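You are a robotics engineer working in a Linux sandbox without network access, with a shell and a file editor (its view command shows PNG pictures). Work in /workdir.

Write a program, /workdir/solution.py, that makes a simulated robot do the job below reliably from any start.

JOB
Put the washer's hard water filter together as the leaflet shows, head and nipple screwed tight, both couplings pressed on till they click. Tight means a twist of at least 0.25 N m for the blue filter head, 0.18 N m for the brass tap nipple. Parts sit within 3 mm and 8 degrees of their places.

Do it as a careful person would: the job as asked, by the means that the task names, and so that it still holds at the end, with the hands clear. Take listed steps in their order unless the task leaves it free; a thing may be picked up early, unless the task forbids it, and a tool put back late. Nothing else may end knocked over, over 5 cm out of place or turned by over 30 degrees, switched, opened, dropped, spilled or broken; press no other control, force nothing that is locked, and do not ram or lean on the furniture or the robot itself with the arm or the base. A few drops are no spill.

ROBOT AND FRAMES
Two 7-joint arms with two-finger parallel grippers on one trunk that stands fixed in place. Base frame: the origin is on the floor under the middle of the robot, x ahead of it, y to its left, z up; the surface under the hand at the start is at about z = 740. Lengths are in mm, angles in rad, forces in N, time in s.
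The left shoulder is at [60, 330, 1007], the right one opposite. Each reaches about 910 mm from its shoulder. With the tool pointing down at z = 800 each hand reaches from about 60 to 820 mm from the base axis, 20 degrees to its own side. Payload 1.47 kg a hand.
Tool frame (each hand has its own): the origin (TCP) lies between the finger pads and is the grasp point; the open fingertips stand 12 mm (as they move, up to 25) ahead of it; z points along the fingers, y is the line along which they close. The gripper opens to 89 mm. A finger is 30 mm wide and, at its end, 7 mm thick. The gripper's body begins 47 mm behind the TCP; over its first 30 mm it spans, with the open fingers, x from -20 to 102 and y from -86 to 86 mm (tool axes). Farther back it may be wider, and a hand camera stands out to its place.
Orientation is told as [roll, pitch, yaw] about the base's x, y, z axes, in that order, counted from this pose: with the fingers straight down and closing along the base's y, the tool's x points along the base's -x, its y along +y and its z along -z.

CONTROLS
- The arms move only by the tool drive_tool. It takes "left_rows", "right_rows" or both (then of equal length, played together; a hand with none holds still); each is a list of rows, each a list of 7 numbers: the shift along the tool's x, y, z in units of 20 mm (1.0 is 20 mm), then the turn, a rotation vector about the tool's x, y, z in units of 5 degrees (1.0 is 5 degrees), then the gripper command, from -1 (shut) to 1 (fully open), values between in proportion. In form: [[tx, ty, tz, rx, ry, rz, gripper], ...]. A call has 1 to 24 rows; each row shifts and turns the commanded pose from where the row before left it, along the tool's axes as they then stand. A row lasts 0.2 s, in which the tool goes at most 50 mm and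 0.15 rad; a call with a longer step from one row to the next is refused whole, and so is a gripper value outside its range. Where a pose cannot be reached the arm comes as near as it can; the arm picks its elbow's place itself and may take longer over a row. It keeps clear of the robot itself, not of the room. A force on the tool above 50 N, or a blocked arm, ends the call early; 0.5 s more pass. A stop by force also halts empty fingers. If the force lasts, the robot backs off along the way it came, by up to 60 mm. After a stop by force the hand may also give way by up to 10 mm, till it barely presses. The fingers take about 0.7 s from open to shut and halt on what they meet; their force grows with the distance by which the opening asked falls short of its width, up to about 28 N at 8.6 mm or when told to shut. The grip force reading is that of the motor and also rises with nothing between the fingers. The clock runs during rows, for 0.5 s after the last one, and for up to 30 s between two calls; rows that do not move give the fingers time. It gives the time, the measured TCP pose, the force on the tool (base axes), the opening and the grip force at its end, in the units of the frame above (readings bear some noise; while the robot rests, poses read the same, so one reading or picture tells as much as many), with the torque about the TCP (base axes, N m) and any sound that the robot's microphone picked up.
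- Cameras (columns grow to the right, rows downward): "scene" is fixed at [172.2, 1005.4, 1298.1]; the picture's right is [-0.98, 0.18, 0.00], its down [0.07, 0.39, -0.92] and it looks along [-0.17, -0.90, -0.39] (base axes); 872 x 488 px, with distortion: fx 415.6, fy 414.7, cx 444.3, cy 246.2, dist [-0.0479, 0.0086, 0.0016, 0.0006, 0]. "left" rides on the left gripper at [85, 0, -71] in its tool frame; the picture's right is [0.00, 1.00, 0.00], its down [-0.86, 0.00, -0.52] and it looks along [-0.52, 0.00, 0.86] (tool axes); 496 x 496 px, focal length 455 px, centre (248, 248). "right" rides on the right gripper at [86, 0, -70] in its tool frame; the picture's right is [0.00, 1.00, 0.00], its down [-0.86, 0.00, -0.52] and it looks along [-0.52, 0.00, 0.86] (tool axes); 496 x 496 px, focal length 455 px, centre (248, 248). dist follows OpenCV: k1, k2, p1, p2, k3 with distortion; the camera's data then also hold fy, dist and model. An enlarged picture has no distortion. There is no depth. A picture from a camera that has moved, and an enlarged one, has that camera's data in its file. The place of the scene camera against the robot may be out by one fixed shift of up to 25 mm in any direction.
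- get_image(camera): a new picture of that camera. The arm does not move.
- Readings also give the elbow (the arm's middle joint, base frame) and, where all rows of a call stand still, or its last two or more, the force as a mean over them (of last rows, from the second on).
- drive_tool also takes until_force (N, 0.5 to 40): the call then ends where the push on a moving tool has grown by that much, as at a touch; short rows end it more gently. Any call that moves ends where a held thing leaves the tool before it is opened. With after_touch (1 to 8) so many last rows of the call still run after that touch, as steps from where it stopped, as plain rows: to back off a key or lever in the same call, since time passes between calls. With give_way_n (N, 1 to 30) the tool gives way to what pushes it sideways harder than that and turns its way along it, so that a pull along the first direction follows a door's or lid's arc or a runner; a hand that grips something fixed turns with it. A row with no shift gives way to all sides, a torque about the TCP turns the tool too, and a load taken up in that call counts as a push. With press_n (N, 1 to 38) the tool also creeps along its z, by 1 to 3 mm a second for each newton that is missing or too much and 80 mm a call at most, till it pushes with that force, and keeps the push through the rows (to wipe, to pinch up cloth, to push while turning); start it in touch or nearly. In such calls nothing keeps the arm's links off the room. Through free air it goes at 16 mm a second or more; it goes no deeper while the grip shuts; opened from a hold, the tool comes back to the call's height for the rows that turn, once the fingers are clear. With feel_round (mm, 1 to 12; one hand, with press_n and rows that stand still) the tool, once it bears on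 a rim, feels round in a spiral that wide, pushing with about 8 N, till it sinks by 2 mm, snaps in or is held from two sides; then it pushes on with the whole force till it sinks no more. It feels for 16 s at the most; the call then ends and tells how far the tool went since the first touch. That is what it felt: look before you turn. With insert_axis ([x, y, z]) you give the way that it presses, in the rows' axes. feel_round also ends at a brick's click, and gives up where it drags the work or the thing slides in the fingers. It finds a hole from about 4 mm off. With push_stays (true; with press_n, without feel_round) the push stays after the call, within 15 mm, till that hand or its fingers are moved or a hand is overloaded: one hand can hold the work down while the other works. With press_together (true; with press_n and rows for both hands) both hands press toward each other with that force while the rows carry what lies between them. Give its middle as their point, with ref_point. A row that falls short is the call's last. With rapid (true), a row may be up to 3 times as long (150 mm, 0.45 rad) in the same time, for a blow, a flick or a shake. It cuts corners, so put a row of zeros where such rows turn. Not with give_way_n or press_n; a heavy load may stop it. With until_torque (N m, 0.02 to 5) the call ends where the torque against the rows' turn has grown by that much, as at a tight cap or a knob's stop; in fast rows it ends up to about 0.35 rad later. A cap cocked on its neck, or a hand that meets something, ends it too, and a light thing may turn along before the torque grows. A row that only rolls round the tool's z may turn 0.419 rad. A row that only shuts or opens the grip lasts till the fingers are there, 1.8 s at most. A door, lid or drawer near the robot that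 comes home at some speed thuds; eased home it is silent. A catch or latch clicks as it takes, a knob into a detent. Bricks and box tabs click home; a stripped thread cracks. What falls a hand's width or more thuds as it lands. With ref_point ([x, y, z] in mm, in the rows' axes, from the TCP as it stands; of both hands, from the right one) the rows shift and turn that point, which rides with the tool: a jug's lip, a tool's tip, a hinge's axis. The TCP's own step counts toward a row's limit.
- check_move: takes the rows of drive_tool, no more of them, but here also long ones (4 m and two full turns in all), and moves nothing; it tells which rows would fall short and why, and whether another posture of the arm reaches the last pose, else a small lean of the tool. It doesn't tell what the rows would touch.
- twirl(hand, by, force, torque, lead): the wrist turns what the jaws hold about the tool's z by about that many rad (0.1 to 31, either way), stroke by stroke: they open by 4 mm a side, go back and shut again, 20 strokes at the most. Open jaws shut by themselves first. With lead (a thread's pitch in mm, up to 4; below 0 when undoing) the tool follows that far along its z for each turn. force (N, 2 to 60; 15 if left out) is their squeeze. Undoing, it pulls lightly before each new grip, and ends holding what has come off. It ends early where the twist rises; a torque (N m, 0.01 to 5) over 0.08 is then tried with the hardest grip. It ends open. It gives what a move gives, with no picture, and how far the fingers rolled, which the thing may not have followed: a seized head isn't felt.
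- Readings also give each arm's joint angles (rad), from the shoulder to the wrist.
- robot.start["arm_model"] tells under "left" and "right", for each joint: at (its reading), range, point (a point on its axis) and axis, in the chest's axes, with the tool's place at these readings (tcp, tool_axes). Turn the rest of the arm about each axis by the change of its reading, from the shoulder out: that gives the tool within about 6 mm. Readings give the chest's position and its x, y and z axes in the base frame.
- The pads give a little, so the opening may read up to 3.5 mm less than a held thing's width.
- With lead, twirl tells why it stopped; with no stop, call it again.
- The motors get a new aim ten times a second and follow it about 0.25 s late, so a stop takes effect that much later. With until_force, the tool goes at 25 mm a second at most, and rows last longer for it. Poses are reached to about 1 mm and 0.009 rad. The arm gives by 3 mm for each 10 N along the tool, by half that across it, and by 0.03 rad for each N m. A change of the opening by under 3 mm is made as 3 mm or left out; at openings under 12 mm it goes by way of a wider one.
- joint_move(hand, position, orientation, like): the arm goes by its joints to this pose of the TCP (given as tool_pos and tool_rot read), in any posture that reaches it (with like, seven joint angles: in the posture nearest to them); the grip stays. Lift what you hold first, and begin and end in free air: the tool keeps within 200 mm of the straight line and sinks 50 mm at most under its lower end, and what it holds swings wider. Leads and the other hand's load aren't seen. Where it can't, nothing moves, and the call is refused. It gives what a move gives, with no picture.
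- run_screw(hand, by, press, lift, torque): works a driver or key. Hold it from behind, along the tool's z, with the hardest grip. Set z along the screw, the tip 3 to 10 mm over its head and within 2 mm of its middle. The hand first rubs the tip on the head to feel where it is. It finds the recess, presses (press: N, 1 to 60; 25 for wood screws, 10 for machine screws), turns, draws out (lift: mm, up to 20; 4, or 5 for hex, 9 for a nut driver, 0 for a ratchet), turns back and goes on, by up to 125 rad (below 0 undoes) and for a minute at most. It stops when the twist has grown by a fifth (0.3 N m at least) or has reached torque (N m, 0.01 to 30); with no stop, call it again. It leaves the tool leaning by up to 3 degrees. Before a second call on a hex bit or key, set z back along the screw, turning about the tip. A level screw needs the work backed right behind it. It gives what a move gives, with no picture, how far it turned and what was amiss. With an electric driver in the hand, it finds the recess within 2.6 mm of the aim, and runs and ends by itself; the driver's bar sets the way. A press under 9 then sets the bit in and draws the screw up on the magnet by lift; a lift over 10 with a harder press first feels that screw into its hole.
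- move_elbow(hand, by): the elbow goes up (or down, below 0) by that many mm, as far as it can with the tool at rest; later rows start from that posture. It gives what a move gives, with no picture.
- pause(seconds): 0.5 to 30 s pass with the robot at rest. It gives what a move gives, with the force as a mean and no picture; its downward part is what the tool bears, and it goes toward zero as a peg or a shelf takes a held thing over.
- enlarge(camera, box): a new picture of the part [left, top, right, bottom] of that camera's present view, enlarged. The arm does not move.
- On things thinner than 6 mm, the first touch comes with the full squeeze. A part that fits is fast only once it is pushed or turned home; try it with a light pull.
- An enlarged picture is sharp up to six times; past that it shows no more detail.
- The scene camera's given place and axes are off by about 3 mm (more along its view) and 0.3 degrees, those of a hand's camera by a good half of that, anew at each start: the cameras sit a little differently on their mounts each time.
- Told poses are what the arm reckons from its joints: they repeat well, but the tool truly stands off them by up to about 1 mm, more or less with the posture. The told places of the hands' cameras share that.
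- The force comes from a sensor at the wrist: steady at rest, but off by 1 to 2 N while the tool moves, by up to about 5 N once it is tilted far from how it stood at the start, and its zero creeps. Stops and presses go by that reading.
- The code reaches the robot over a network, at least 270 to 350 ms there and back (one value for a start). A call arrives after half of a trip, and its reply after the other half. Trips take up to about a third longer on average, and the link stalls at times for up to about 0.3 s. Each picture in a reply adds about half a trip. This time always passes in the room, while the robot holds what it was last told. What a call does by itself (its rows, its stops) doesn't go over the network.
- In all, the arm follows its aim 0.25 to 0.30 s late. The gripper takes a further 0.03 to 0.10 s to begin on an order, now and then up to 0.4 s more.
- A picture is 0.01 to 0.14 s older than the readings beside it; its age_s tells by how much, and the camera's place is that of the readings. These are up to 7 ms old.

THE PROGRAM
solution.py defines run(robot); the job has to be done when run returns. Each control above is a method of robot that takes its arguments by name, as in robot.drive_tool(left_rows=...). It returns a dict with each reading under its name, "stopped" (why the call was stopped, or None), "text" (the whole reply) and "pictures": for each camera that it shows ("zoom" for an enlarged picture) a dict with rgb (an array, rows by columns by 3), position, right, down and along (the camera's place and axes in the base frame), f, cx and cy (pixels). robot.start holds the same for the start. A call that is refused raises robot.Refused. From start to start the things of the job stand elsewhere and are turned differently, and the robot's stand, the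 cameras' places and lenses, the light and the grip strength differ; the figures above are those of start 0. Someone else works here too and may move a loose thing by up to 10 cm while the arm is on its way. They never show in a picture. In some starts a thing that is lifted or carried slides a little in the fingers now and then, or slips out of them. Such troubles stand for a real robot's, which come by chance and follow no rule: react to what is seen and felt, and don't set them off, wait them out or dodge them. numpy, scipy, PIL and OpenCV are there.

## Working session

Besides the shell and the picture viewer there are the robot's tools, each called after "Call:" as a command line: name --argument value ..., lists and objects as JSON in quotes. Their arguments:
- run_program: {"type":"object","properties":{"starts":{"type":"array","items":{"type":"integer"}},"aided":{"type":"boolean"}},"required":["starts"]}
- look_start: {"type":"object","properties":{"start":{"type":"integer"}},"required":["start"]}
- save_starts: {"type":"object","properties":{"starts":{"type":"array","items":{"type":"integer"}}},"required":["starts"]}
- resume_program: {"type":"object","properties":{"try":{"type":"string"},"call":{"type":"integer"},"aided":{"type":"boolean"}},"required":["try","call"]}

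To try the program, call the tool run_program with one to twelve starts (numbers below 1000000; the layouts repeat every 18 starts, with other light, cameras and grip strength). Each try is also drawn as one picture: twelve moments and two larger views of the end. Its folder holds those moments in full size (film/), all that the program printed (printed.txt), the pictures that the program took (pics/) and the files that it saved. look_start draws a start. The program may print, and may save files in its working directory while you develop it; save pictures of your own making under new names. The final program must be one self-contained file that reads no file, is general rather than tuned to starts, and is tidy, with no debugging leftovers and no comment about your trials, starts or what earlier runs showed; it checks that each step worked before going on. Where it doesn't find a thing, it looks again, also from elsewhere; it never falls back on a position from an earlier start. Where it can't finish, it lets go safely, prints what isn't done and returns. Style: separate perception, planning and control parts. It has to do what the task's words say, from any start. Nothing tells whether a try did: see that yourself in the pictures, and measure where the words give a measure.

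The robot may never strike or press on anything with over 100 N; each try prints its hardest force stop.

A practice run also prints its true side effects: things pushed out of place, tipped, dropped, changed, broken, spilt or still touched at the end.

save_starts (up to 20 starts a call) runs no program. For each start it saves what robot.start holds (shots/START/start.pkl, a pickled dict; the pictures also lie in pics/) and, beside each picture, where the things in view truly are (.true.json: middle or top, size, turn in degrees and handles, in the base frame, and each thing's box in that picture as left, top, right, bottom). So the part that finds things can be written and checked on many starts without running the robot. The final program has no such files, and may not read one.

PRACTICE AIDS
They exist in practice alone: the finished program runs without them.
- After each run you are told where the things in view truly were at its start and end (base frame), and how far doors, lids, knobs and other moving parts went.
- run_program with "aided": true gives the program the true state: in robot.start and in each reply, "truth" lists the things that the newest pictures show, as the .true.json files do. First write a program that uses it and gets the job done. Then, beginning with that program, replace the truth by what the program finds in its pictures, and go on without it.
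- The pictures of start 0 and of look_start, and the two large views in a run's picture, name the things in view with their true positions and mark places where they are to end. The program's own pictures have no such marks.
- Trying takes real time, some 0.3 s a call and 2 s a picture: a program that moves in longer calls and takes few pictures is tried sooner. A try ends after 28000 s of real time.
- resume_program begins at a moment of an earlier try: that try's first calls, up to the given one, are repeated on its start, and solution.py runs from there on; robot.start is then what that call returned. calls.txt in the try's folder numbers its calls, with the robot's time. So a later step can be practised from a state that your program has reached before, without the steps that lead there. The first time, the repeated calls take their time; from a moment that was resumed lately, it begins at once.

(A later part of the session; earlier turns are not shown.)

```bash
cd /workdir; cat src/3_planning.py
```

```text
# =====================================================================================
# Planning
# =====================================================================================

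LEANS = np.array([0, -6, 6, -12, 12, -18, 18]) * DEG
FINGER_HALF_WIDTH = 15.0
STANDOFF = 75.0  # how far back along its fingers a hand waits before it closes in
HOVER = 62.0  # how far over its seat a held part waits
HOLD_OPENING = 78.0
ARMS_APART = 20.0
ARM_GAP_WORTH = 4.0  # the elbow is always near the wall, so a small gap there counts as much as a wide one at the hand
MIDFIELD = np.array([470.0, -100.0, TABLE])


class Arm:
    """The kinematics of one arm, for many poses at once, with its elbow up."""

    WRIST_REACH = 641.0
    FREE = [0, 1, 3, 4, 5]

    def __init__(self, model, chest):
        self.at, self.limits = np.array(model["at"]), np.array(model["range"])
        self.points, self.axes = chest.apply(model["point"]), unit(model["axis"]) @ chest.R.T
        self.tool = chest @ Pose(np.array(model["tcp"]), Rotation.from_matrix(np.transpose(model["tool_axes"])).as_matrix())
        self.shoulder = self.points[0]
        self.side = np.sign(self.shoulder[1])  # 1 for the left arm, -1 for the right
        place, heading = ((260, 530, 1080), -50) if self.side > 0 else ((280, -365, 1080), 80)
        self.parking = Pose(np.array(place, float), tool_axes(heading * DEG))
        self.parked = self.solve([self.parking])[0]

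    def forward(self, angles):
        """The tool's places and axes, and a point on each joint's axis with that axis."""
        count = len(angles)
        turns = turn((self.axes * (angles - self.at)[..., None]).reshape(-1, 3)).reshape(count, 7, 3, 3)
        rotation, shift = np.tile(np.eye(3), (count, 1, 1)), np.zeros((count, 3))
        points, axes = np.empty((count, 7, 3)), np.empty((count, 7, 3))
        for i in range(7):
            points[:, i], axes[:, i] = rotation @ self.points[i] + shift, rotation @ self.axes[i]
            rotation = rotation @ turns[:, i]
            shift = points[:, i] - rotation @ self.points[i]
        return shift + rotation @ self.tool.p, rotation @ self.tool.R, points, axes

    def balls(self, angles):
        """Centres and radii of balls that contain the arm, whose forearm bulges outward; the last three contain its hand."""
        places, frames, points, axes = self.forward(angles)
        elbow, wrist = points[:, 3], points[:, 5]
        back = -axes[:, 4] * np.sign(np.sum(axes[:, 4] * (wrist - elbow), 1, keepdims=True))
        elbow_out, wrist_out = self.side * axes[:, 3], self.side * axes[:, 5]
        balls = [(self.shoulder + k * (elbow - self.shoulder), 60) for k in (0.25, 0.5, 0.75, 1.0)]
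        balls += [(elbow + 72 * elbow_out, 66), (wrist + 272 * back + 60 * elbow_out, 55)]
        balls += [(wrist + k * back, 50) for k in (270, 210, 150)]
        balls += [(wrist + 70 * back + 50 * wrist_out, 40), (wrist + 50 * wrist_out, 48), (wrist, 58)]
        balls += [(places + frames @ point, radius) for *point, radius in (
            (0, 0, -300, 52), (0, 0, -247, 52), (0, 0, -208, 42), (0, 0, -170, 42), (0, 0, -100, 62), (0, 0, -30, 62), (85, 0, -85, 35))]
        centres, radii = zip(*balls)
        return np.stack(centres, 1), np.array(radii, float)

    def solve(self, poses):
        """Joint angles for the poses, and how awkward each posture is (inf where there is none)."""
        places, goals = np.array([pose.p for pose in poses]), np.array([pose.R for pose in poses])
        outward = places - 247 * goals[..., 2] - self.shoulder
        angles = np.tile([0.0, 0.2, 0.0, 1.7, 0.0, 1.2, 0.0], (len(poses), 1))
        angles[:, 0] = self.axes[0, 2] * np.arctan2(outward[:, 1], outward[:, 0])
        for _ in range(18):
            tips, frames, points, axes = self.forward(angles)
            error = np.hstack([(places - tips) / 300, goals[..., 2] - frames[..., 2]])
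            slopes = np.concatenate([np.cross(axes, tips[:, None] - points) / 300,
                                     np.cross(axes, frames[:, None, :, 2])], 2)[:, self.FREE]
            step = np.linalg.solve(slopes @ slopes.transpose(0, 2, 1) + 1e-3 * np.eye(5), slopes @ error[..., None])[..., 0]
            angles[:, self.FREE] += step * 0.5 / np.maximum(np.abs(step).max(1, keepdims=True), 0.5)
        tips, frames, points, _ = self.forward(angles)
        across = np.einsum("nij,ni->nj", frames, goals[..., 0])
        angles[:, 6] = wrap(np.sign(self.axes[6] @ self.tool.z) * np.arctan2(across[:, 1], across[:, 0]))
        spare = np.minimum(angles - self.limits[:, 0], self.limits[:, 1] - angles).min(1)
        stretch = np.linalg.norm(points[:, 5] - self.shoulder, axis=1)
        cost = (2 * ramp(spare, 0.5, 0.1) + 3 * ramp(stretch, 590, self.WRIST_REACH) + 3 * ramp(stretch, 280, 180)
                + 5 * ramp(angles[:, 5], 0.7, 0.3) + ramp(np.abs(angles[:, 4]), 0.8, 1.8))
        possible = ((np.linalg.norm(places - tips, axis=1) < 2) & (np.linalg.norm(error, axis=1) < 0.02) & (spare > 0.12)
                    & (stretch < self.WRIST_REACH) & (angles[:, 5] > 0.3))
        return angles, np.where(possible, cost, np.inf)


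def spread_over(*spans, spacing=17.0):
    """Points on the faces of a box."""
    grids = [np.linspace(low, high, max(2, int(abs(high - low) / spacing) + 2)) for low, high in spans]
    return [point for point in product(*grids) if any(v in span for v, span in zip(point, spans))]


@lru_cache(maxsize=100)
def hand_points(opening):
    """Points on the fingers, and on the rest of the hand with its camera, in the tool frame."""
    tip, inner = finger_reach(opening), opening / 2
    finger = (spread_over((-15, 15), (inner, inner + 7), (tip, tip - 11))
              + spread_over((-15, 15), (inner + 13, inner + 14), (tip - 11, tip - 37)))
    link = [point for x in (-12, 12) for point in np.linspace((x, inner + 22, tip - 34), (x, 53 + 0.4 * opening, -35 - 0.35 * opening), 4)]
    camera = [(x, y, z) for x, z in ((74, -79), (99, -64), (111, -84), (86, -98), (92, -81), (62, -106), (45, -117))
              for y in (-14, 0, 14)]
    body = (spread_over((-22, 28), (-53, 53), (-45, -100)) + spread_over((-38, 38), (-50, 50), (-110, -180), spacing=25.0)
            + spread_over((-57, -40), (-25, 25), (-80, -118), spacing=25.0))
    mirror = np.array([1, -1, 1])
    return np.vstack([finger, finger * mirror]), np.vstack([link, link * mirror, camera, body])


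def outline_points(part):
    """Points on a part's outside, in its own frame."""
    if part is BOWL:
        return np.vstack([part.shape.rim[::8], outline_points(FLANGE) + UP * (NECK_TOP - 3)])
    return np.concatenate([Solid.around(radius, height, HEADINGS[::2]) for radius, height in part.shape.corners])


@dataclass
class World:
    """What is believed: the room, the loose things and what has been fitted so far."""

    room: Room = field(default_factory=Room)
    things: dict = field(default_factory=dict)
    fitted: dict = field(default_factory=dict)  # the height of each fitted part's origin
    fast: set = field(default_factory=set)  # the parts that were felt to get tight or heard to click
    last_seen: dict = field(default_factory=dict)
    rest: np.ndarray = None  # where the ring's wooden rest stands
    station: np.ndarray = None  # where the bowl was found to be well placed

    def forget(self, part):
        self.last_seen[part] = self.things.pop(part).middle

    def seat(self, part, height):
        """The part upright at this height over its place in the filter."""
        bowl = self.things[BOWL].pose
        aside = SPIGOT_PLACE if part in (GREY_COUPLING, SPIGOT) else 0.0
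        return Thing(part, bowl @ Pose(np.array([aside, 0.0, height]), np.eye(3)))

    def landmark(self, part=None):
        """What shows best where this part's seat is."""
        if part is GREY_COUPLING:
            return self.seat(SPIGOT, BASE_HEIGHT)
        for top in (NIPPLE, HEAD):
            if top in self.fitted:
                return self.seat(top, self.fitted[top])
        return self.seat(ROD, ROD_HEIGHT)

    def posts_of(self, thing, ignore=()):
        """Upright cylinders (x, y, radius, top) that contain the thing."""
        shape = thing.part.shape
        if thing.part is not BOWL:
            ends = [thing.pose.p + thing.pose.z * shape.height * k for k in (0.25, 0.75)]
            lying = np.hypot(*thing.pose.z[:2])
            top = thing.middle[2] + shape.height / 2 * abs(thing.pose.z[2]) + shape.radius * lying
            return [(*end[:2], shape.radius + 3 * lying, top) for end in ends]
        spans = [(x, 31.0, BASE_HEIGHT) for x in (-5.0, 20.0, 45.0)] + [(0.0, 28.0, NECK_TOP), (SPIGOT_PLACE, 7.0, SPIGOT_TOP)]
        spans += [(SPIGOT_PLACE * (part is GREY_COUPLING), part.shape.radius, height + part.shape.height)
                  for part, height in self.fitted.items() if part not in ignore]
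        return [(*thing.pose.apply([x, 0, 0])[:2], radius, TABLE + top) for x, radius, top in spans]

    def posts(self, ignore=()):
        posts = [post for part, thing in self.things.items() if part not in ignore for post in self.posts_of(thing, ignore)]
        if BOWL not in self.things and BOWL in self.last_seen:
            posts.append((*self.last_seen[BOWL][:2], 130.0, TABLE + 185))
        if self.rest is not None and RING not in ignore:
            posts.append((*self.rest[:2], REST_RADIUS, TABLE + REST_HEIGHT))
        return np.array(posts + self.room.clutter).reshape(-1, 4)

    def room_at(self, places, ignore=()):
        """How much bare table there is round each place."""
        posts = self.posts(ignore)
        gaps = np.linalg.norm(places[:, None, :2] - posts[:, :2], axis=2) - posts[:, 2]
        return np.minimum(gaps.min(1, initial=np.inf), self.room.inset(places) - 15)


@dataclass(frozen=True)
class Grasp:
    """Where a hand takes a thing, and how the thing then sits in its tool frame."""

    hand: object
    pose: Pose
    load: Thing
    width: float
    cost: float

    @property
    def opening(self):
        return self.width + {RING: 10.0, BOWL: 24.0}.get(self.load.part, 18.0)


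def fingers_at(tips, axes, width):
    """The tool pose that puts the middle of the fingertips here."""
    return Pose(tips - finger_reach(width) * axes[:, 2], axes)


def backed_off(pose, distance=STANDOFF):
    return pose.shifted(-distance * pose.z)


def top_grasps(hand, thing, lean, higher=0.0):
    """Grasps of an upright thing from above, with the hand leaning so far toward its camera."""
    part = thing.part
    upright = thing.pose if part is BOWL else Pose(thing.pose.p, np.eye(3))
    walls = product((RING_WALL, -RING_WALL), (0, 5 * DEG, 10 * DEG)) if part is RING else [(0.0, 0.0)]
    for (aside, side), heading in product(walls, HEADINGS):
        axes = tool_axes(heading, lean)
        tips = upright.p + UP * (part.tips + higher + 9 * abs(np.sin(lean))) + aside * axes[:, 1]
        load = Thing(part, fingers_at(tips, axes, part.width).inverse() @ upright)
        pose = fingers_at(tips, tool_axes(heading, lean, side * np.sign(aside)), part.width)
        swing = abs(load.pose.R[0, 0]) if part is BOWL else 0.0
        yield Grasp(hand, pose, load, part.width, (0.45 * abs(lean) + 0.5 * side) / DEG + swing)


def rim_grasps(hand, ring):
    """Grasps of the wall of a ring that lies on the rim of the neck; the higher it is there, the better."""
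    for heading, aside in product(HEADINGS, (RING_WALL, -RING_WALL)):
        axes = tool_axes(heading)
        outward = aside * axes[:, 1]
        tips = at_height(ring.pose.p + outward * np.cos(ring.tilt), TABLE + NECK_TOP + 0.8)
        pose = fingers_at(tips, axes, RING.width)
        yield Grasp(hand, pose, Thing(RING, pose.inverse() @ ring.pose), RING.width, 15 * outward @ ring.pose.z)


def side_grasps(hand, thing, leans, side=0.0):
    """Grasps across a lying thing, with the hand leaning toward its top and by `side` round its axis."""
    part, heading = thing.part, thing.heading
    lying = Pose(thing.pose.p, tilted(heading, thing.tilt))
    for lean, camera_low in product(leans, (True, False)):
        axes = tool_axes(heading, lean) if camera_low else tool_axes(heading + np.pi, -lean)
        half_edge = FINGER_HALF_WIDTH * (level(heading) * np.cos(lean) - UP * np.sin(lean))
        rise = TABLE + 2.0 + 22 * abs(side) + max(-2 * half_edge[2], 0.0) - lying.p[2]
        corner = lying.p + UP * rise + level(heading) * (1.5 - rise * lying.z[2]) / np.sin(thing.tilt)
        load = fingers_at(corner + half_edge, axes, part.girth).inverse() @ lying
        yield Grasp(hand, lying.rolled(side) @ load.inverse(), Thing(part, load), part.girth, 0.4 * abs(side) / DEG)


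def cheapest(options, costs, what):
    if not len(options) or not np.isfinite(np.min(costs)):
        raise NoWay(f"no way to {what}")
    return options[int(np.argmin(costs))]


class Planner:
    """Chooses poses and routes that the arms reach and that keep clear of everything."""

    def __init__(self, world, hands):
        self.world, self.hands = world, hands
        self.dead_ends = []  # hands and poses to which no route was found

    def clearance(self, hand, angles, opening, poses=None, load=None, ignore=(), landing=False):
        """The least gap round hand, load and arm in each posture.

        Goal `poses` count on the other arm being parked. In a `landing` fingers and load may come to the table.
        """
        other = next(h for h in self.hands if h is not hand)
        places, frames = hand.arm.forward(angles)[:2]
        if poses is not None:
            places, frames = np.array([pose.p for pose in poses]), np.array([pose.R for pose in poses])
        fingers, body = hand_points(round(opening))
        carried = load.pose.apply(outline_points(load.part)) if load else np.zeros((0, 3))
        points = places[:, None] + np.vstack([body, fingers, carried]) @ frames.transpose(0, 2, 1)
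        centres, radii = hand.arm.balls(angles)
        its_centres, its_radii = other.arm.balls(other.joints[None] if poses is None else other.arm.parked)
        between = np.linalg.norm(centres[:, :, None] - its_centres, axis=3) - radii[:, None] - its_radii
        centres, radii = centres[:, :-3], radii[:-3]
        gaps = [points[:, :len(body) if landing else None, 2] - TABLE, self.world.room.clearance(points),
                centres[..., 2] - TABLE - radii, between.min(2) - ARMS_APART,
                ARM_GAP_WORTH * (self.world.room.clearance(centres) - radii)]
        lowest = points[..., 2].min(0)
        for x, y, radius, top in self.world.posts(ignore):
            low = points[:, lowest < top + 40]
            beside, above = np.hypot(low[..., 0] - x, low[..., 1] - y) - radius, low[..., 2] - top
            gaps.append(np.where((beside > 0) & (above > 0), np.hypot(beside, above), np.maximum(beside, above)))
            beside, above = np.hypot(centres[..., 0] - x, centres[..., 1] - y), np.maximum(centres[..., 2] - top, 0)
            gaps.append(np.hypot(beside, above) - radii - radius)
< truncated lines 269-281 >
...m(gaps, 0) / 11))
        return costs

    def rate_landings(self, hand, poses, opening, ignore=(), load=None):
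        """As `rate`, for poses to which the hand comes along its fingers."""
        costs = self.rate(hand, poses, opening, ignore=ignore, load=load, landing=True)
        for distance, least in ((STANDOFF / 2, 3.0), (STANDOFF, 8.0)):
            some = np.flatnonzero(np.isfinite(costs))
            if len(some):
                standoffs = [backed_off(poses[i], distance) for i in some]
                costs[some] += 0.3 * self.rate(hand, standoffs, opening, least, ignore=ignore)
        return costs

    def ranked(self, grasps):
        """Those of the grasps that can be made, the easiest first."""
        rated = []
        for hand in self.hands:
            own = [grasp for grasp in grasps if grasp.hand is hand]
            if own:
                costs = self.rate_landings(hand, [grasp.pose for grasp in own], own[0].opening, [own[0].load.part])
                rated += [replace(g, cost=g.cost + c) for g, c in zip(own, costs) if np.isfinite(g.cost + c)]
        return sorted(rated, key=lambda grasp: grasp.cost)

    # Fitting parts

    def seatings(self, hand, step, load, width):
        """Tool poses that hold the load on the rim of its seat, and how awkward each is."""
        mouth, depth = self.world.seat(step.part, step.mouth).pose, step.mouth - (step.home if step.clicks else step.lodged)
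        poses = [mouth.rolled(heading) @ load.pose.inverse() for heading in HEADINGS]
        ignore = [step.part] if step.part is GREY_COUPLING else [step.part, BOWL]
        costs = self.rate(hand, [pose.shifted(-depth * UP) for pose in poses], width + 12, ignore=ignore, landing=True)
        costs += 0.3 * self.rate(hand, [pose.shifted(HOVER * UP) for pose in poses], width + 12, ignore=ignore)
        over_all = max(HOVER, 210 - step.mouth) if YELLOW_COUPLING in self.world.fitted else HOVER
        return poses, costs + 0.5 * hand.arm.solve([pose.shifted(over_all * UP) for pose in poses])[1]

    def grasp_to_fit(self, thing, step):
        """The best grasp of an upright part with which it can also be fitted, or None."""
        grasps = []
        for hand, lean in product(self.hands, (0.0,) if thing.part is RING else LEANS):
            own = list(top_grasps(hand, thing, lean))
            onward = self.seatings(hand, step, own[0].load, thing.part.width)[1].min()
            grasps += [replace(grasp, cost=grasp.cost + onward) for grasp in own if np.isfinite(onward)]
        return next(iter(self.ranked(grasps)), None)

    def grasp_on_seat(self, step, seen):
        """The best grasp of a part on its seat."""
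        grasps, costs = [], []
        for hand, lean in product(self.hands, LEANS if step.clicks else (0.0,)):
            own = list(rim_grasps(hand, seen) if step.part is RING else top_grasps(hand, seen, lean))
            ignore = [step.part] if step.part is GREY_COUPLING else [BOWL]
            ratings = self.rate_landings(hand, [grasp.pose for grasp in own], own[0].width + 12, ignore)
            grasps += own
            costs += [grasp.cost + rating for grasp, rating in zip(own, ratings)]
        return cheapest(grasps, costs, f"take hold of the {step.part.name}")

    def fingertips_at(self, tips, opening):
        """A hand and its pose, pointing down, with the middle of its fingertips here."""
        poses = [fingers_at(tips, tool_axes(heading), opening) for heading in HEADINGS]
        costs = [self.rate_landings(hand, poses, opening, [BOWL]) for hand in self.hands]
        return cheapest(list(product(self.hands, poses)), np.concatenate(costs), "reach the top of the filter")

    # Moving things about on the table

    def _places(self, spacing):
        places = np.array(list(product(np.arange(300, 680, spacing), np.arange(-420, 200, spacing), [TABLE])))
        return places[self.world.room.inset(places) > 55]

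    def free_spots(self, hand, part, near, count):
        """Roomy places on the table that the hand reaches with ease, not too far from here."""
        places = self._places(20.0)
        room = self.world.room_at(places, [part])
        reach = np.linalg.norm((places - hand.arm.shoulder)[:, :2], axis=1)
        costs = (0.06 * np.linalg.norm(places - near, axis=1) + 0.2 * np.maximum(np.abs(reach - 470) - 60, 0)
                 - np.minimum(room, 90) + 0.4 * np.maximum(170 - self.world.room.inset(places), 0))
        if BOWL in self.world.things:
            costs += 0.5 * np.maximum(190 - np.linalg.norm(places - self.world.things[BOWL].pose.p, axis=1), 0)
        spots = []
        for i in np.argsort(costs):
            if room[i] > part.shape.radius + 20 and len(spots) < count and all(level_distance(places[i], s) > 70 for s in spots):
                spots.append(places[i])
        return spots

    def _landings(self, hand, load, opening, goals_for):
        goals, costs = goals_for(hand)
        poses = [goal.pose @ load.pose.inverse() for goal in goals]
        return goals, (costs + self.rate_landings(hand, poses, opening, [load.part], load) if goals else costs)

    def _best_move(self, grasps, goals_for, what):
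        """The best of the grasps for reaching one of the goals, which `goals_for` lists with their costs."""
        goals_for = lru_cache(goals_for)
        costs = [grasp.cost + self._landings(grasp.hand, grasp.load, grasp.opening, goals_for)[1].min(initial=np.inf)
                 for grasp in grasps]
        return cheapest([replace(grasp, cost=cost) for grasp, cost in zip(grasps, costs)], costs, what), goals_for

    def landing(self, hand, goals_for):
        """The best of the goals for what the hand holds, as it holds it."""
        return cheapest(*self._landings(hand, hand.load, hand.opening + 18, goals_for), f"put the {hand.load.part.name} down")

    def _resting_goals(self, hand, part, near, tilts):
        ways = list(product(enumerate(self.free_spots(hand, part, at_height(near, TABLE), 5)), HEADINGS[::2], tilts))
        return ([resting(part, spot, heading, tilt) for (_, spot), heading, tilt in ways],
                np.array([0.5 * rank + 8 * (tilt - tilts[0]) for (rank, _), _, tilt in ways]))

    def stand_up(self, thing):
        """How to take a lying thing and set it on its foot; let go a little aslant, it rights itself."""
        leans = np.arange(25, 61, 5) * DEG
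        grasps = self.ranked([grasp for hand in self.hands for grasp in side_grasps(hand, thing, leans)])
        return self._best_move(grasps[:7], lambda hand: self._resting_goals(hand, thing.part, thing.middle, (6 * DEG, 14 * DEG)),
                               f"stand the {thing.part.name} up")

    def shift(self, thing):
        """How to bring a thing, as it rests, to where there is more room to handle it."""
        lying = thing.tilt > 30 * DEG

        def goals_for(hand):
            goals, costs = self._resting_goals(hand, thing.part, MIDFIELD, (thing.tilt * lying,))
            if lying and goals:
                onward = [list(side_grasps(hand, goal, [50 * DEG]))[1] for goal in goals]
                costs = costs + self.rate_landings(hand, [g.pose for g in onward], onward[0].opening, [thing.part])
            return goals, costs

        if lying:
            grasps = [g for hand, side in product(self.hands, (0, -10, 10, -18, 18))
                      for g in side_grasps(hand, thing, np.arange(-30, 31, 10) * DEG, side * DEG)]
        else:
            leans = (0,) if thing.part is RING else (0, -10, 10, -20)
            grasps = [g for hand, lean in product(self.hands, leans) for g in top_grasps(hand, thing, lean * DEG)]
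        return self._best_move(self.ranked(grasps)[:3], goals_for, f"shift the {thing.part.name}")

    def prepare(self, thing):
        """How to make a thing fit to be taken: stand it up if it lies and that is easy enough, else shift it."""
        moves, costs = [], []
        for plan, detour in ((self.stand_up, 0.0), (self.shift, 14.0))[thing.tilt < 30 * DEG:]:
            if min(costs, default=np.inf) > detour:
                with suppress(NoWay):
                    moves.append(plan(thing))
                    costs.append(moves[-1][0].cost + detour)
        return cheapest(moves, costs, f"handle the {thing.part.name}")

    def put_aside(self, hand):
        """Where to set down what the hand holds, in the attitude in which it is held."""
        held = Thing(hand.load.part, hand.pose @ hand.load.pose)
        tilts = (held.tilt,) if held.tilt > 30 * DEG else (0.0,)
        return self.landing(hand, lambda _: self._resting_goals(hand, held.part, held.middle, tilts))

    # The bowl's station

    @staticmethod
    def hold_pose(bowl):
        """Where the left hand pinches the base, leaning in over the spigot."""
        axes = tool_axes(heading_of(bowl.R[:, 0]), 37 * DEG)
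        return fingers_at(bowl.apply([55.0, 0.0, 2.0]) - FINGER_HALF_WIDTH * axes[:, 0], axes, 2 * BASE_HALF_WIDTH)

    def rate_stations(self, bowls):
        """How awkward the job would be with the bowl at each of these poses."""
        left = self.hands[0]
        gone = [BOWL] + [step.part for step in LEAFLET[:4]] + [HEAD]
        costs = self.rate_landings(left, [self.hold_pose(bowl) for bowl in bowls], HOLD_OPENING, gone)
        costs += np.array([4 * abs(wrap(heading_of(bowl.R[:, 0]) - 80 * DEG)) ** 2 for bowl in bowls])
        for hand, height in zip(self.hands, (220.0, 290.0)):
            away = [heading_of(bowl.p - hand.arm.shoulder) for bowl in bowls]
            costs += hand.arm.solve([Pose(bowl.p + height * UP, tool_axes(h)) for bowl, h in zip(bowls, away)])[1]
            costs += [3 * ramp(level_distance(bowl.p, hand.arm.shoulder), 540, 660) for bowl in bowls]
        axis, toe = (self.world.room_at(np.array([bowl.apply([x, 0, 0]) for bowl in bowls]), [BOWL]) for x in (0, 45))
        return np.where(np.minimum(axis, toe) < 42, np.inf, costs + 8 * ramp(axis, 105, 45) ** 2 + 2 * ramp(toe, 70, 40))

    def move_to_station(self):
        """How to bring the bowl to where both hands can work on it; None if it is well placed."""
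        bowl = self.world.things[BOWL]
        places = self._places(20.0)
        places = places[(self.world.room_at(places, [BOWL]) > 42) & (places[:, 1] > -220)]
        stations = [Pose(place, tilted(heading * DEG)) for place in places for heading in (55, 75, 95)]
        costs = self.rate_stations([bowl.pose] + stations)
        if costs[0] < costs.min() + 3:
            return None
        costs = costs[1:] + 0.004 * np.array([level_distance(station.p, bowl.pose.p) for station in stations])
        best = np.argsort(costs)[:25]
        higher = 24.0 if HEAD in self.world.fast else 0.0
        grasps = self.ranked([g for hand, lean in product(self.hands, (0, -8, 8)) for g in top_grasps(hand, bowl, lean * DEG, higher)])
        return self._best_move(grasps[:14], lambda _: ([Thing(BOWL, stations[i]) for i in best], costs[best]), "move the bowl")

    def screwing_grip(self, hand, point):
        """The roll of a grip at this point on the filter from which the wrist turns freely both ways."""
        grips = [Pose(point, tool_axes(heading)) for heading in HEADINGS]
        costs = self.rate(hand, grips, 66, ignore=[BOWL]) + 2 * np.abs(hand.arm.solve(grips)[0][:, 6])
        return cheapest(grips, costs, "turn the part")

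    # Looking and travelling

    def viewpoint(self, hands, target, distance, slope, heading):
        """A hand and its pose to see the target from this far, as nearly as may be from this side."""
        options, costs = [], []
        for hand in hands:
            mount = hand.lens.mount
            frames = [tool_axes(heading + offset, np.arccos(-mount.z[0]) - slope) for offset in HEADINGS]
            poses = [Pose(target - axes @ (mount.p + distance * mount.z), axes) for axes in frames]
            options += [(hand, pose) for pose in poses]
            costs += list(self.rate(hand, poses, hand.opening, 20.0) + 6 * np.abs(wrap(HEADINGS)))
        return cheapest(options, costs, "get a view")

    def opposite_views(self, hand, point):
        """Four poses over a point: from two opposite sides, each near and far."""
        rounds = [[Pose(point + UP * height, tool_axes(heading + side)) for side, height in
                   ((0, 110), (0, 35), (np.pi, 35), (np.pi, 110))] for heading in HEADINGS]
        costs = self.rate(hand, sum(rounds, []), hand.opening, 10.0).reshape(-1, 4).sum(1)
        return cheapest(rounds, costs, "look at the bowl from both sides")

    def _leg_is_clear(self, hand, start, end):
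        """Whether the straight way between two postures has room, and more of it far from its ends."""
        angles = np.linspace(start, end, 8 + int(12 * np.abs(end - start).max()))
        places, frames = hand.arm.forward(angles)[:2]
        astray = np.linalg.norm(np.cross(places - places[0], unit(places[-1] - places[0])), axis=1).max()
        if astray > 180 or places[:, 2].min() < min(places[[0, -1], 2]) - 40:
            return False
        gaps = self.clearance(hand, angles, hand.opening, load=hand.load, ignore=[hand.load.part] if hand.load else ())
        sweep = level_distance(places[0], places[-1]) + 100 * np.linalg.norm(turn_between(frames[0], frames[-1]))
        growth = np.linspace(0, 0.1 * sweep, len(gaps))
        return (gaps >= np.minimum(np.minimum(gaps[0] + growth, gaps[-1] + growth[::-1]) - 3, 22)).all()

    def routes(self, hand, goal):
        """Clear routes to the goal, the shortest first, as lists of (pose, joint angles)."""
        def above(pose):
            outward = at_height(pose.p - hand.arm.shoulder, 0.0)
            ways = [UP, UP - 0.45 * unit(outward)][:1 + (np.linalg.norm(outward) > 590)]
            return [pose.shifted(way * (z - pose.p[2])) for z in (835, 875, 925, 985, 1050) if z > pose.p[2] + 10 for way in ways]

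        side = hand.arm.side
        hubs = [Pose(np.array([x, y * side, 1060.0]), tool_axes(heading))
                for x, y in ((300, 365), (430, 200), (450, 0))
                for heading in (heading_of(hand.pose.R[:, 0]), heading_of(goal.R[:, 0]), -0.3 * side)]
        poses, stages = [hand.pose, goal], []
        for stage in (above(hand.pose), hubs, above(goal)):
            stages.append([()] + [(len(poses) + i,) for i in range(len(stage))])
            poses += stage
        angles, costs = hand.arm.solve(poses)
        angles[0], costs[0] = hand.joints, 0.0
        ways = [(0, *sum(stops, ()), 1) for stops in product(*stages)]
        ways = [way for way in ways if np.isfinite(costs[list(way)]).all()]
        is_clear = lru_cache(None)(lambda start, end: self._leg_is_clear(hand, angles[start], angles[end]))
        for way in sorted(ways, key=lambda way: (0.4 + np.linalg.norm(np.diff(angles[list(way)], axis=0), axis=1)).sum()):
            if is_clear(*way[-2:]) and all(is_clear(*leg) for leg in zip(way, way[1:])):
                yield [(poses[i], angles[i]) for i in way[1:]]
```

```bash
cd /workdir; sed -n 1,330p src/4_control.py
```

```text
# =====================================================================================
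# Control
# =====================================================================================

FULLY_OPEN = 89.0
TOUCH = 3.5  # N
NUDGE = 12.0  # N
PRESS = 38.0  # N
BOWL_WEIGHT = 2.4  # N, with what is in it
SNUG = 3.6  # how far the ring is drawn back against the neck


class Refusal(Trouble):
    """The robot would not make a move."""


class Link:
    """The line to the robot; it keeps the newest readings."""

    def __init__(self, robot):
        self.robot, self.reading = robot, robot.start

    def call(self, control, **arguments):
        try:
            reply = getattr(self.robot, control)(**arguments)
        except self.robot.Refused as refusal:
            raise Refusal(f"{control} was refused: {refusal}") from None
        if "left_tool_pos" in reply:
            self.reading = reply
        return reply


class Hand:
    """One arm with its gripper and camera. `aim` is the commanded pose, `load` what it holds."""

    def __init__(self, link, side):
        self.link, self.side = link, side
        start = link.reading
        self.arm = Arm(start["arm_model"][side], Pose(np.array(start["chest position"], float), np.transpose(start["chest axes"])))
        self.lens = Lens(start["pictures"][side], self.pose)
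        self.aim, self.asked = self.pose, min(self.opening, FULLY_OPEN)
        self.load = None
        self.steadying = False

    def _read(self, name):
        return np.array(self.link.reading[f"{self.side}_{name}"], float)

    @property
    def pose(self):
        return Pose(self._read("tool_pos"), Rotation.from_euler("xyz", self._read("tool_rot")).as_matrix() @ TOOL_DOWN)

    @property
    def opening(self):
        return float(self._read("opening"))

    @property
    def joints(self):
        return self._read("joint angles")

    @property
    def load_height(self):
        return float((self.pose @ self.load.pose).p[2] - TABLE)

    def view(self, focus, radius=None, past_load=True):
        """A picture: the whole view, or an enlargement of a ball round the focus."""
        if radius is None:
            picture = self.link.call("get_image", camera=self.side)["pictures"][self.side]
        else:
            box = self.lens.box_round(self.pose, focus, radius)
            picture = self.link.call("enlarge", camera=self.side, box=box)["pictures"]["zoom"]
        if self.lens.cast is None:
            self.lens.learn_cast(picture)
        view = View(picture, self.lens, self.pose, self.opening, focus)
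        if self.load and past_load:
            view.cover((view.tool @ self.load.pose).apply(outline_points(self.load.part)), 1.5)
        return view

    def weigh(self):
        """The downward pull on the wrist."""
        self.link.call("pause", seconds=0.5)
        return -float(self._read("wrist_force")[2])

    @property
    def slack(self):
        """Whether the fingers have closed in as far as they were asked to."""
        return self.opening < self.asked + 1.5

    def _check_load(self):
        if self.load and self.slack:
            raise Trouble(f"the {self.load.part.name} has slipped")

    def follow(self, poses, **guards):
        """Go through the poses, one row each; return the robot's replies."""
        replies = []
        for first in range(0, len(poses), 24):
            batch = poses[first:first + 24]
            steps = [start.inverse() @ end for start, end in zip([self.aim, *batch], batch)]
            rows = [[*map(float, step.p / 20), *map(float, turn_between(np.eye(3), step.R) / (5 * DEG)),
                     float(2 * self.asked / FULLY_OPEN - 1)] for step in steps]
            replies.append(self.link.call("drive_tool", **{f"{self.side}_rows": rows}, **guards))
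            strayed = np.linalg.norm(self.pose.p - batch[-1].p) > 3 and "until_force" not in guards
            self.aim = self.pose if replies[-1]["stopped"] or strayed else batch[-1]
            self._check_load()
            if replies[-1]["stopped"]:
                break
        return replies

    @staticmethod
    def line(start, goal, step):
        rotation = turn_between(start.R, goal.R)
        count = int(max(np.linalg.norm(goal.p - start.p) / step, np.linalg.norm(rotation) / 0.14)) + 1
        return [Pose(start.p + k * (goal.p - start.p), turn(k * rotation) @ start.R) for k in np.arange(1, count + 1) / count]

    def slide(self, goal, step=20.0):
        """Go straight to the goal, through free air."""
        stopped = self.follow(self.line(self.aim, goal, step))[-1]["stopped"]
        if stopped:
            raise Trouble(stopped)

    def feel(self, goal, slow=10.0, force=TOUCH):
        """Go straight toward the goal, the last stretch slowly; tell whether something was touched."""
        way = goal.p - self.aim.p
        brink = goal.shifted(-unit(way) * slow)
        quick = self.line(self.aim, brink, 10.0) if np.linalg.norm(way) > slow + 2 else []
        poses = quick + (self.line(brink if quick else self.aim, goal, 1.3) if slow or not quick else [])
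        return bool(self.follow(poses, until_force=force)[-1]["stopped"])

    def trim(self, goal):
        """Go to the goal and take up what the arm falls short of it by; tell whether the way was free."""
        if self.feel(goal, 0.0, 6.0):
            return False
        short = goal.p - self.pose.p
        if np.linalg.norm(short[:2]) > 0.25:
            self.slide(self.aim.shifted(short))
        return True

    def swing(self, goal, angles):
        """Go to the goal by the joints."""
        reply = self.link.call("joint_move", hand=self.side, position=goal.p.tolist(), like=angles.tolist(),
                               orientation=Rotation.from_matrix(goal.R @ TOOL_DOWN).as_euler("xyz").tolist())
        self.aim = self.pose if reply["stopped"] else goal
        self._check_load()
        if reply["stopped"]:
            raise Trouble(reply["stopped"])

    def twirl(self, twist, pitch):
        """Screw down what stands between the fingers, by a good turn; tell whether it is tight."""
        reply = self.link.call("twirl", hand=self.side, by=8.0, force=20, torque=twist, lead=pitch)
        self.aim, self.asked = self.pose, min(self.opening, FULLY_OPEN)
        return "rose to the torque" in reply["text"]

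    def open_to(self, width):
        if abs(width - self.asked) > 1:
            self.asked = float(np.clip(width, 0, FULLY_OPEN))
            self.follow([self.aim])

    def close_on(self, width):
        """Squeeze something this wide; tell whether it is there."""
        self.open_to(max(width - 11, 4.5))
        return max(width - 4.5, self.asked + 1.5) < self.opening < width + 3.5

    def let_go(self, width):
        self.load = None
        self.open_to(width)


class Mover:
    """Takes the hands about the room."""

    def __init__(self, planner):
        self.planner, self.hands = planner, planner.hands

    def _go(self, hand, goal):
        if np.linalg.norm(goal.p - hand.pose.p) < 2 and np.linalg.norm(turn_between(hand.pose.R, goal.R)) < 0.03:
            return
        for route in islice(self.planner.routes(hand, goal), 6):
            try:
                for pose, angles in route:
                    hand.swing(pose, angles)
                return
            except Refusal:
                continue
        self.planner.dead_ends.append((hand, goal))
        raise NoWay(f"no clear way for the {hand.side} hand")

    def park(self, hand):
        self._go(hand, hand.arm.parking)

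    def travel(self, hand, goal):
        """Take a hand to the goal, with the other one out of the way unless it is needed."""
        other = next(h for h in self.hands if h is not hand)
        if not other.steadying:
            try:
                self.park(other)
            except NoWay:
                self.park(hand)
                self.park(other)
        self._go(hand, goal)


class Scout:
    """Points the cameras at things and keeps the world up to date with what they show."""

    SURVEY = ((500, 130, 185), (480, -130, 175), (440, -410, 150), (660, -300, 165))

    def __init__(self, world, mover):
        self.world, self.mover, self.hands = world, mover, mover.hands
        self.sides = cycle((70 * DEG, 100 * DEG, 50 * DEG))
        self.hard_to_see = set()

    def _take_up(self, hands, target, distance, slope, heading):
        """Bring one of the hands to where its camera looks at the target."""
        hand, pose = self.mover.planner.viewpoint(hands, target, distance, slope, heading)
        if not hand.load:
            hand.open_to(FULLY_OPEN)
        self.mover.travel(hand, pose)
        return hand

    def _view_from(self, target, distance, slope, heading):
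        hand = self._take_up(self.hands[:1] if target[1] > 60 else self.hands[1:], target, distance, slope, heading)
        return hand, hand.view(target)

    def _recognise(self, hand, view, wanted):
        """Look closely at each spot that might be a wanted part, and keep the best sighting of each."""
        things, spigot = self.world.things, []
        loose = [step.part for step in LEAFLET if step.part not in self.world.fitted]
        if BOWL in things and BOWL not in wanted:
            view.cover(things[BOWL].pose.apply(np.vstack([outline_points(FLANGE) + UP * z for z in (BASE_HEIGHT, PORT_TOP)])))
            spigot.append(self.world.seat(SPIGOT, BASE_HEIGHT).middle)

        def vacant(place):
            taken = spigot + [thing.middle for thing in things.values() if thing.match > 0.62 or thing.part not in wanted]
            return self.world.room.holds(place) and all(level_distance(place, other) > 28 for other in taken)

        guesses = sorted((guess for part in wanted for guess in detect(view, part, vacant)), key=BY_MATCH, reverse=True)
        visited = []
        for guess in guesses:
            needed = things[guess.part].match - 0.1 if guess.part in things else 0.3
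            if guess.match < needed or not vacant(guess.middle) or any(level_distance(guess.middle, v) < 20 for v in visited):
                continue
            visited.append(guess.middle)
            best = identify(hand.view(guess.middle, 95 if guess.part is BOWL else 48), guess, loose)
            if best.part in wanted and best.match > (things[best.part].match if best.part in things else GOOD_MATCH):
                things[best.part] = best

    def survey(self):
        """Look over the whole table."""
        for x, y, heading in self.SURVEY:
            hand, view = self._view_from(np.array([x, y, TABLE]), 560, 66 * DEG, heading * DEG)
            self.world.room.add(view)
            self._recognise(hand, view, [BOWL] + [step.part for step in LEAFLET])
        if not self.world.things:
            raise Trouble("none of the parts is to be seen")
        self.world.room.measure(self.world.things.values())

    def search(self, part):
        """Look for a part whose place isn't known, where it was and then everywhere; tell whether it is found."""
        lookouts = [(self.world.last_seen[part], 400, 70, 180)] if part in self.world.last_seen else []
        lookouts += [((x, y), 560, 66, heading) for x, y, heading in self.SURVEY]
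        lookouts += [((x, y), 430, 60, 180 - np.sign(y) * 60) for x in (380, 620) for y in (-380, -130, 130)]
        for place, distance, slope, heading in lookouts:
            if part in self.world.things:
                break
            try:
                self._recognise(*self._view_from(at_height(place, TABLE), distance, slope * DEG, heading * DEG), [part])
            except Trouble:
                continue
        return part in self.world.things

    def locate(self, part):
        if not self.search(part):
            raise Trouble(f"the {part.name} is nowhere to be seen")
        return self.world.things[part]

    def confirm(self, hand, part):
        """Look at a part from where the hand is; it has to be about where it was."""
        thing = self.world.things[part]
        focus, radius = (thing.pose.apply([15, 0, 35]), 85) if part is BOWL else (thing.middle, part.shape.radius + 28)
        seen = recheck(hand.view(focus, radius), thing)
        if seen.match < (0.28 if level_distance(seen.middle, thing.middle) < 5 else GOOD_MATCH):
            self.world.forget(part)
            raise Trouble(f"the {part.name} is not where it was")
        self.world.things[part] = seen
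        return seen

    def sight_landmark(self, hand, part=None):
        """Measure where the seat for this part is, and put the bowl there."""
        for again in (False, True):
            if again or part is GREY_COUPLING:
                self.confirm(hand, BOWL)
            landmark = self.world.landmark(part)
            view = hand.view(landmark.middle, landmark.part.shape.radius + 14)
            seen = fit_landmark(view, landmark)
            if seen.match > 0.42:
                bowl = self.world.things[BOWL]
                self.world.things[BOWL] = replace(bowl, pose=bowl.pose.shifted(at_height(seen.pose.p - landmark.pose.p, 0)))
                return view, seen
        raise Hidden(f"the {landmark.part.name} does not show clearly")

    def sight_load(self, hand):
        """Measure how the held part sits between the fingers; if that fails, it is to be gripped anew, once."""
        held = Thing(hand.load.part, hand.pose @ hand.load.pose)
        seen = fit_in_hand(hand.view(held.middle, held.part.shape.radius + 20, past_load=False), hand.load)
        if seen.match > POOR_MATCH:
            hand.load = seen
        elif held.part not in self.hard_to_see:
            self.hard_to_see.add(held.part)
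            raise Trouble(f"the {held.part.name} does not show clearly in the hand")

    def calibrate(self, hand):
        """Learn how the hand's camera truly sits, from opposite views of the top of the filter."""
        if hand.lens.calibrated:
            return
        landmark = self.world.landmark()
        top = landmark.pose.p + UP * (landmark.part.shape.height + 16)
        hand.open_to(FULLY_OPEN)
        sightings = []
        for pose in self.mover.planner.opposite_views(hand, top):
            self.mover.travel(hand, pose)
            if not sightings:
                self.confirm(hand, BOWL)
            view, seen = self.sight_landmark(hand)
            sightings.append((view, seen.middle))
        hand.lens.calibrate(sightings)
        if not hand.lens.calibrated:
            raise Trouble("the views of the bowl do not agree")

    def _nearest_hand(self, point):
        return min(self.hands, key=lambda hand: np.linalg.norm(hand.pose.p - point))
```

```bash
cd /workdir; sed -n 330,600p src/4_control.py
```

```text
    def peer_in(self, step):
        """Look into a part's hollow from above; tell whether the part shows, and whether it sticks out."""
        self.locate(BOWL)
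        mouth = self.world.seat(step.part, step.mouth).pose.p
        hand = self._nearest_hand(mouth)
        self._take_up([hand], mouth, 190, 62 * DEG, heading_of(hand.pose.R[:, 0]))
        try:
            self.sight_landmark(hand)
        except Hidden:
            return True, True
        home, mouth = (self.world.seat(step.part, height) for height in (step.home, step.mouth))
        view = hand.view((home.middle + mouth.pose.p) / 2, (step.mouth - step.home) / 3 + 25)
        on_rim = step.part is WASHER and paint_share(view, mouth.pose.apply(Solid.around(13.0, 0.0, HEADINGS)), RED) > 0.14
        return on_rim or (shows_ribs if step.part is STRAINER else shows_paint)(view, home), on_rim

    def inspect(self, step):
        """The part as it sits on its seat, seen from the side; each look is from another side than the last."""
        bowl = self.locate(BOWL)
        seat = self.world.seat(step.part, (step.home + step.mouth) / 2)
        hand = self._nearest_hand(seat.middle)
        self._take_up([hand], (seat.middle + bowl.middle) / 2, 260, 35 * DEG, bowl.heading + next(self.sides))
        if level_distance(self.confirm(hand, BOWL).pose.p, bowl.pose.p) > 6 or step.part is not GREY_COUPLING:
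            seat = self.world.seat(step.part, (step.home + step.mouth) / 2)
        view = hand.view(seat.middle, (step.mouth - step.home + step.part.shape.height) / 3 + step.part.shape.radius + 8)
        seen = fit_height(view, seat, step.home - 3, step.mouth + 4)
        return max(seen, fit_caught(view, seat), key=BY_MATCH) if step.part is RING else seen


class Worker:
    """Handles the parts: takes, sets down, seats, screws and presses them."""

    SEARCH = ((0, 0), (-1.2, 0), (0, 1.1), (0, -1.1), (1.2, 0), (0, 0), (-2.4, 0), (-1.2, 1.4), (-1.2, -1.4), (2.4, 0))

    def __init__(self, world, mover, scout):
        self.world, self.mover, self.scout, self.planner = world, mover, scout, mover.planner
        self.left, self.right = mover.hands

    @staticmethod
    def _close_in(hand, pose, width, part):
        """From the standoff, come in along the fingers and grip."""
        hand.slide(backed_off(pose, STANDOFF - 15))
        if hand.feel(pose, 5.0, 5.0) and np.linalg.norm(hand.pose.p - pose.p) > 2:
            raise Trouble(f"the fingers met something on their way to the {part.name}")
        if not hand.close_on(width):
            raise Trouble(f"the fingers missed the {part.name}")

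    def take(self, grasp):
        """Make the grasp, after a close look, and lift the thing a little."""
        hand, part = grasp.hand, grasp.load.part
        believed = self.world.things[part]
        hand.open_to(min(hand.asked, grasp.opening))
        self.mover.travel(hand, backed_off(grasp.pose))
        hand.open_to(grasp.opening)
        seen = self.scout.confirm(hand, part)
        swivel = wrap(seen.heading - believed.heading)
        if np.linalg.norm(seen.middle - believed.middle) > 9 or max(abs(swivel), abs(seen.tilt - believed.tilt)) > 10 * DEG:
            raise Replan
        correction = Pose(at_height(seen.middle, believed.middle[2]), tilted(swivel)) @ Pose(-believed.middle, np.eye(3))
        pose = correction @ grasp.pose
        self._close_in(hand, pose, grasp.width, part)
        if part is RING and seen.pose.p[2] > TABLE + REST_HEIGHT / 2 and self.world.rest is None:
            self.world.rest = seen.middle
        short = hand.pose.inverse().apply(pose.p) * [part is not RING, 0, 1]
        hand.load = replace(grasp.load, pose=grasp.load.pose.shifted(short))
        if part is not BOWL:
            self.world.forget(part)
        hand.slide(hand.aim.shifted(UP * 28), 10.0)

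    def set_down(self, hand, goal):
        pose = goal.pose @ hand.load.pose.inverse()
        self.mover.travel(hand, pose.shifted(UP * 28))
        hand.feel(pose.shifted(-UP * 6), 12.0)
        part, width = hand.load.part, hand.opening
        self.world.things[part] = goal if goal.tilt > 30 * DEG or part is BOWL else resting(part, goal.pose.p, 0.0, 0.0)
        hand.let_go(width + (10 if part is RING else 18))
        hand.slide(backed_off(hand.aim), 12.0)

    def move(self, grasp, goals_for):
        """Take a thing and set it down at the best of the goals."""
        self.take(grasp)
        if grasp.load.part is not BOWL:
            self.scout.sight_load(grasp.hand)
        self.set_down(grasp.hand, self.planner.landing(grasp.hand, goals_for))

    def _line_up(self, hand, step):
        """Wait over the seat, measure seat and load, and give the pose that puts one on the other."""
        for _ in range(3):
            poses, costs = self.planner.seatings(hand, step, hand.load, hand.opening)
            costs += [0.3 * np.linalg.norm(turn_between(hand.pose.R, pose.R)) for pose in poses]
            self.mover.travel(hand, cheapest(poses, costs, f"fit the {step.part.name}").shifted(HOVER * UP))
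            self.scout.sight_landmark(hand, step.part)
            self.scout.sight_load(hand)
            axis = hand.pose.R @ hand.load.pose.z
            if angle_between(axis, UP) < 8 * DEG:
                axes = turn(np.cross(axis, UP) / np.sinc(angle_between(axis, UP) / np.pi)) @ hand.pose.R
                return Pose(self.world.seat(step.part, step.mouth).pose.p - axes @ hand.load.pose.p, axes)
        raise Trouble(f"the {step.part.name} does not hang straight")

    @staticmethod
    def _lift_off(hand, unladen, height):
        """Lift the held part off its seat and tell whether it came; if the bowl hangs on, that is set down again."""
        hand.slide(hand.aim.shifted(UP * 7), 3.0)
        if hand.weigh() > unladen + 0.55 * BOWL_WEIGHT:
            hand.feel(hand.aim.shifted(-UP * 14), 99.0)
            return False
        hand.slide(hand.aim.shifted(UP * (height - hand.load_height)), 10.0)
        return True

    def _lower_in(self, hand, step):
        """Lower the held part into its seat, trying places round about if it meets the rim."""
        depth = step.mouth - step.lodged
        for offset in self.SEARCH:
            mouth = self._line_up(hand, step)
            unladen = hand.weigh()
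            if hand.trim(mouth.shifted(mouth.R[:, :2] @ offset + 5 * UP)):
                hand.feel(hand.aim.shifted(-UP * (5 + depth + 2)), 99.0, NUDGE if step.drops_in or step.clicks else TOUCH)
            if hand.load_height < step.lodged + min(0.6 * depth, 2.5) or not self._lift_off(hand, unladen, step.mouth + HOVER):
                return
        raise Trouble(f"the {step.part.name} does not go into its seat")

    def _hook_on(self, hand, step):
        """Hook the ring's far side over the neck, draw it snug so that the held side is clear, and tip that down."""
        mouth = self._line_up(hand, step)
        middle = mouth.apply(hand.load.pose.p)
        far = unit(at_height(middle - mouth.apply(UP * finger_reach(RING.width)), 0.0))
        hook = middle + RING_BORE * far

        def hooked(tilt, out, up):
            return Pose(hook + out * far + up * UP, turn(np.cross(UP, far) * tilt * DEG)) @ mouth.shifted(-hook)

        if not hand.trim(hooked(12, 4.0, 6.0)):
            raise Trouble("the sealing ring met something over the neck")
        hand.feel(hooked(12, 4.0, -3.0), 99.0)
        hand.slide(hooked(12, -SNUG, -3.0), 1.5)
        hand.follow([hooked(tilt, -SNUG, -3.0 - (12 - tilt) / 7) for tilt in range(11, 1, -1)], until_force=TOUCH)

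    def _press_home(self, hand, step):
        """Press the held coupling down till it clicks; the arm gives, so it aims below the seat."""
        goal = hand.aim.shifted(-UP * (hand.load_height - step.home + 17))
        for _ in range(3):
            replies = hand.follow(hand.line(hand.aim, goal, 1.2), until_force=PRESS)
            if any(sound in reply["text"] for reply in replies for sound in ("click", "snap")):
                self.world.fast.add(step.part)
            if step.part in self.world.fast or not replies[-1]["stopped"]:
                break
        hand.slide(hand.pose)

    @staticmethod
    def _leave(hand):
        hand.let_go(hand.opening + 12)
        hand.slide(backed_off(hand.aim), 12.0)

    def seat(self, hand, step):
        """Put the held part on its seat, press it home if it is a coupling, and let go."""
        if step.part is RING:
            self._hook_on(hand, step)
        else:
            self._lower_in(hand, step)
        if step.clicks:
            self._press_home(hand, step)
        elif step.drops_in:
            hand.slide(hand.pose.shifted(0.4 * UP))
        self.world.fitted[step.part] = step.lodged if step.pitch else step.home
        self._leave(hand)

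    def _take_on_seat(self, grasp):
        hand = grasp.hand
        hand.open_to(grasp.width + 12)
        self.mover.travel(hand, backed_off(grasp.pose))
        unladen = hand.weigh()
        self._close_in(hand, grasp.pose, grasp.width, grasp.load.part)
        hand.load = grasp.load
        return hand, unladen

    def press_again(self, step, seen):
        """Take hold of a coupling on its seat and press it home."""
        hand, _ = self._take_on_seat(self.planner.grasp_on_seat(step, seen))
        self._press_home(hand, step)
        self._leave(hand)

    def take_off(self, step, seen):
        """Lift a part that sits askew off its seat and set it down on the table."""
        hand, unladen = self._take_on_seat(self.planner.grasp_on_seat(step, seen))
        if not self._lift_off(hand, unladen, step.mouth + 40):
            self._leave(hand)
            return
        del self.world.fitted[step.part]
        self.world.fast.discard(step.part)
        self.scout.sight_load(hand)
        self.set_down(hand, self.planner.put_aside(hand))

    def tamp(self, step):
        """With the fingertips, push a part that sticks out of its hollow down to the rim."""
        opening = 13.0
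        hand, pose = self.planner.fingertips_at(self.world.seat(step.part, step.mouth + 1).pose.p, opening)
        hand.open_to(opening)
        self.mover.travel(hand, backed_off(pose))
        hand.feel(pose, 30.0, NUDGE)
        hand.slide(backed_off(hand.aim), 12.0)

    def steady_bowl(self):
        """Pinch the base with the left hand."""
        hand = self.left
        pose = self.planner.hold_pose(self.world.things[BOWL].pose)
        if not np.isfinite(self.planner.rate_landings(hand, [pose], HOLD_OPENING, [BOWL])[0]):
            raise Trouble("no way to hold the base")
        hand.open_to(HOLD_OPENING)
        self.mover.travel(hand, backed_off(pose))
        self._close_in(hand, self.planner.hold_pose(self.scout.confirm(hand, BOWL).pose), 2 * BASE_HALF_WIDTH, BOWL)
        hand.steadying = True

    def free_bowl(self):
        self.left.open_to(HOLD_OPENING)
        self.left.steadying = False
        self.left.slide(backed_off(self.left.aim), 12.0)

    def screw(self, step):
        """With the base held, turn the part down its thread till it is tight."""
        hand, part = self.right, step.part

        def grip_point(height):
            return self.world.seat(part, height + part.tips + finger_reach(part.width)).pose.p

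        self.steady_bowl()
        height = self.world.fitted[part]
        hand.open_to(part.width + 12)
        start = self.planner.screwing_grip(hand, grip_point(height))
        self.mover.travel(hand, backed_off(start))
        self.scout.sight_landmark(hand)
        self._close_in(hand, Pose(grip_point(height), start.R), part.width, part)
        for _ in range(6):
            if hand.twirl(step.twist, step.pitch):
                self.world.fast.add(part)
                break
            height = max(height - step.pitch * 8.0 / (2 * np.pi), step.home)
            hand.slide(Pose(grip_point(height), tool_axes(heading_of(hand.pose.R[:, 0]))))
        self.world.fitted[part] = step.home
        hand.open_to(part.width + 12)
        hand.slide(backed_off(hand.aim), 12.0)
        self.mover.park(hand)
        self.free_bowl()

    def make_safe(self):
        """After a mishap: get the hands away from things, and put down what they hold."""
        for hand in (self.right, self.left):
            if hand.load:
                load, slack, hand.load = hand.load, hand.slack, None
                self.world.last_seen[load.part] = hand.pose.p
                if slack:
                    hand.open_to(0)
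                if hand.opening > 3:
                    hand.load = load
                elif load.part is BOWL:
                    self.world.forget(BOWL)
            elif hand.asked < hand.opening - 1.5:
                hand.open_to(hand.opening + 12)
            hand.steadying = False
            if hand.pose.p[2] < TABLE + 220:
                hand.feel(backed_off(hand.aim, 55), 0.0, 15.0)
        for hand in (self.right, self.left):
            if hand.load:
                self.scout.locate(BOWL)
                self.set_down(hand, self.planner.put_aside(hand))
```

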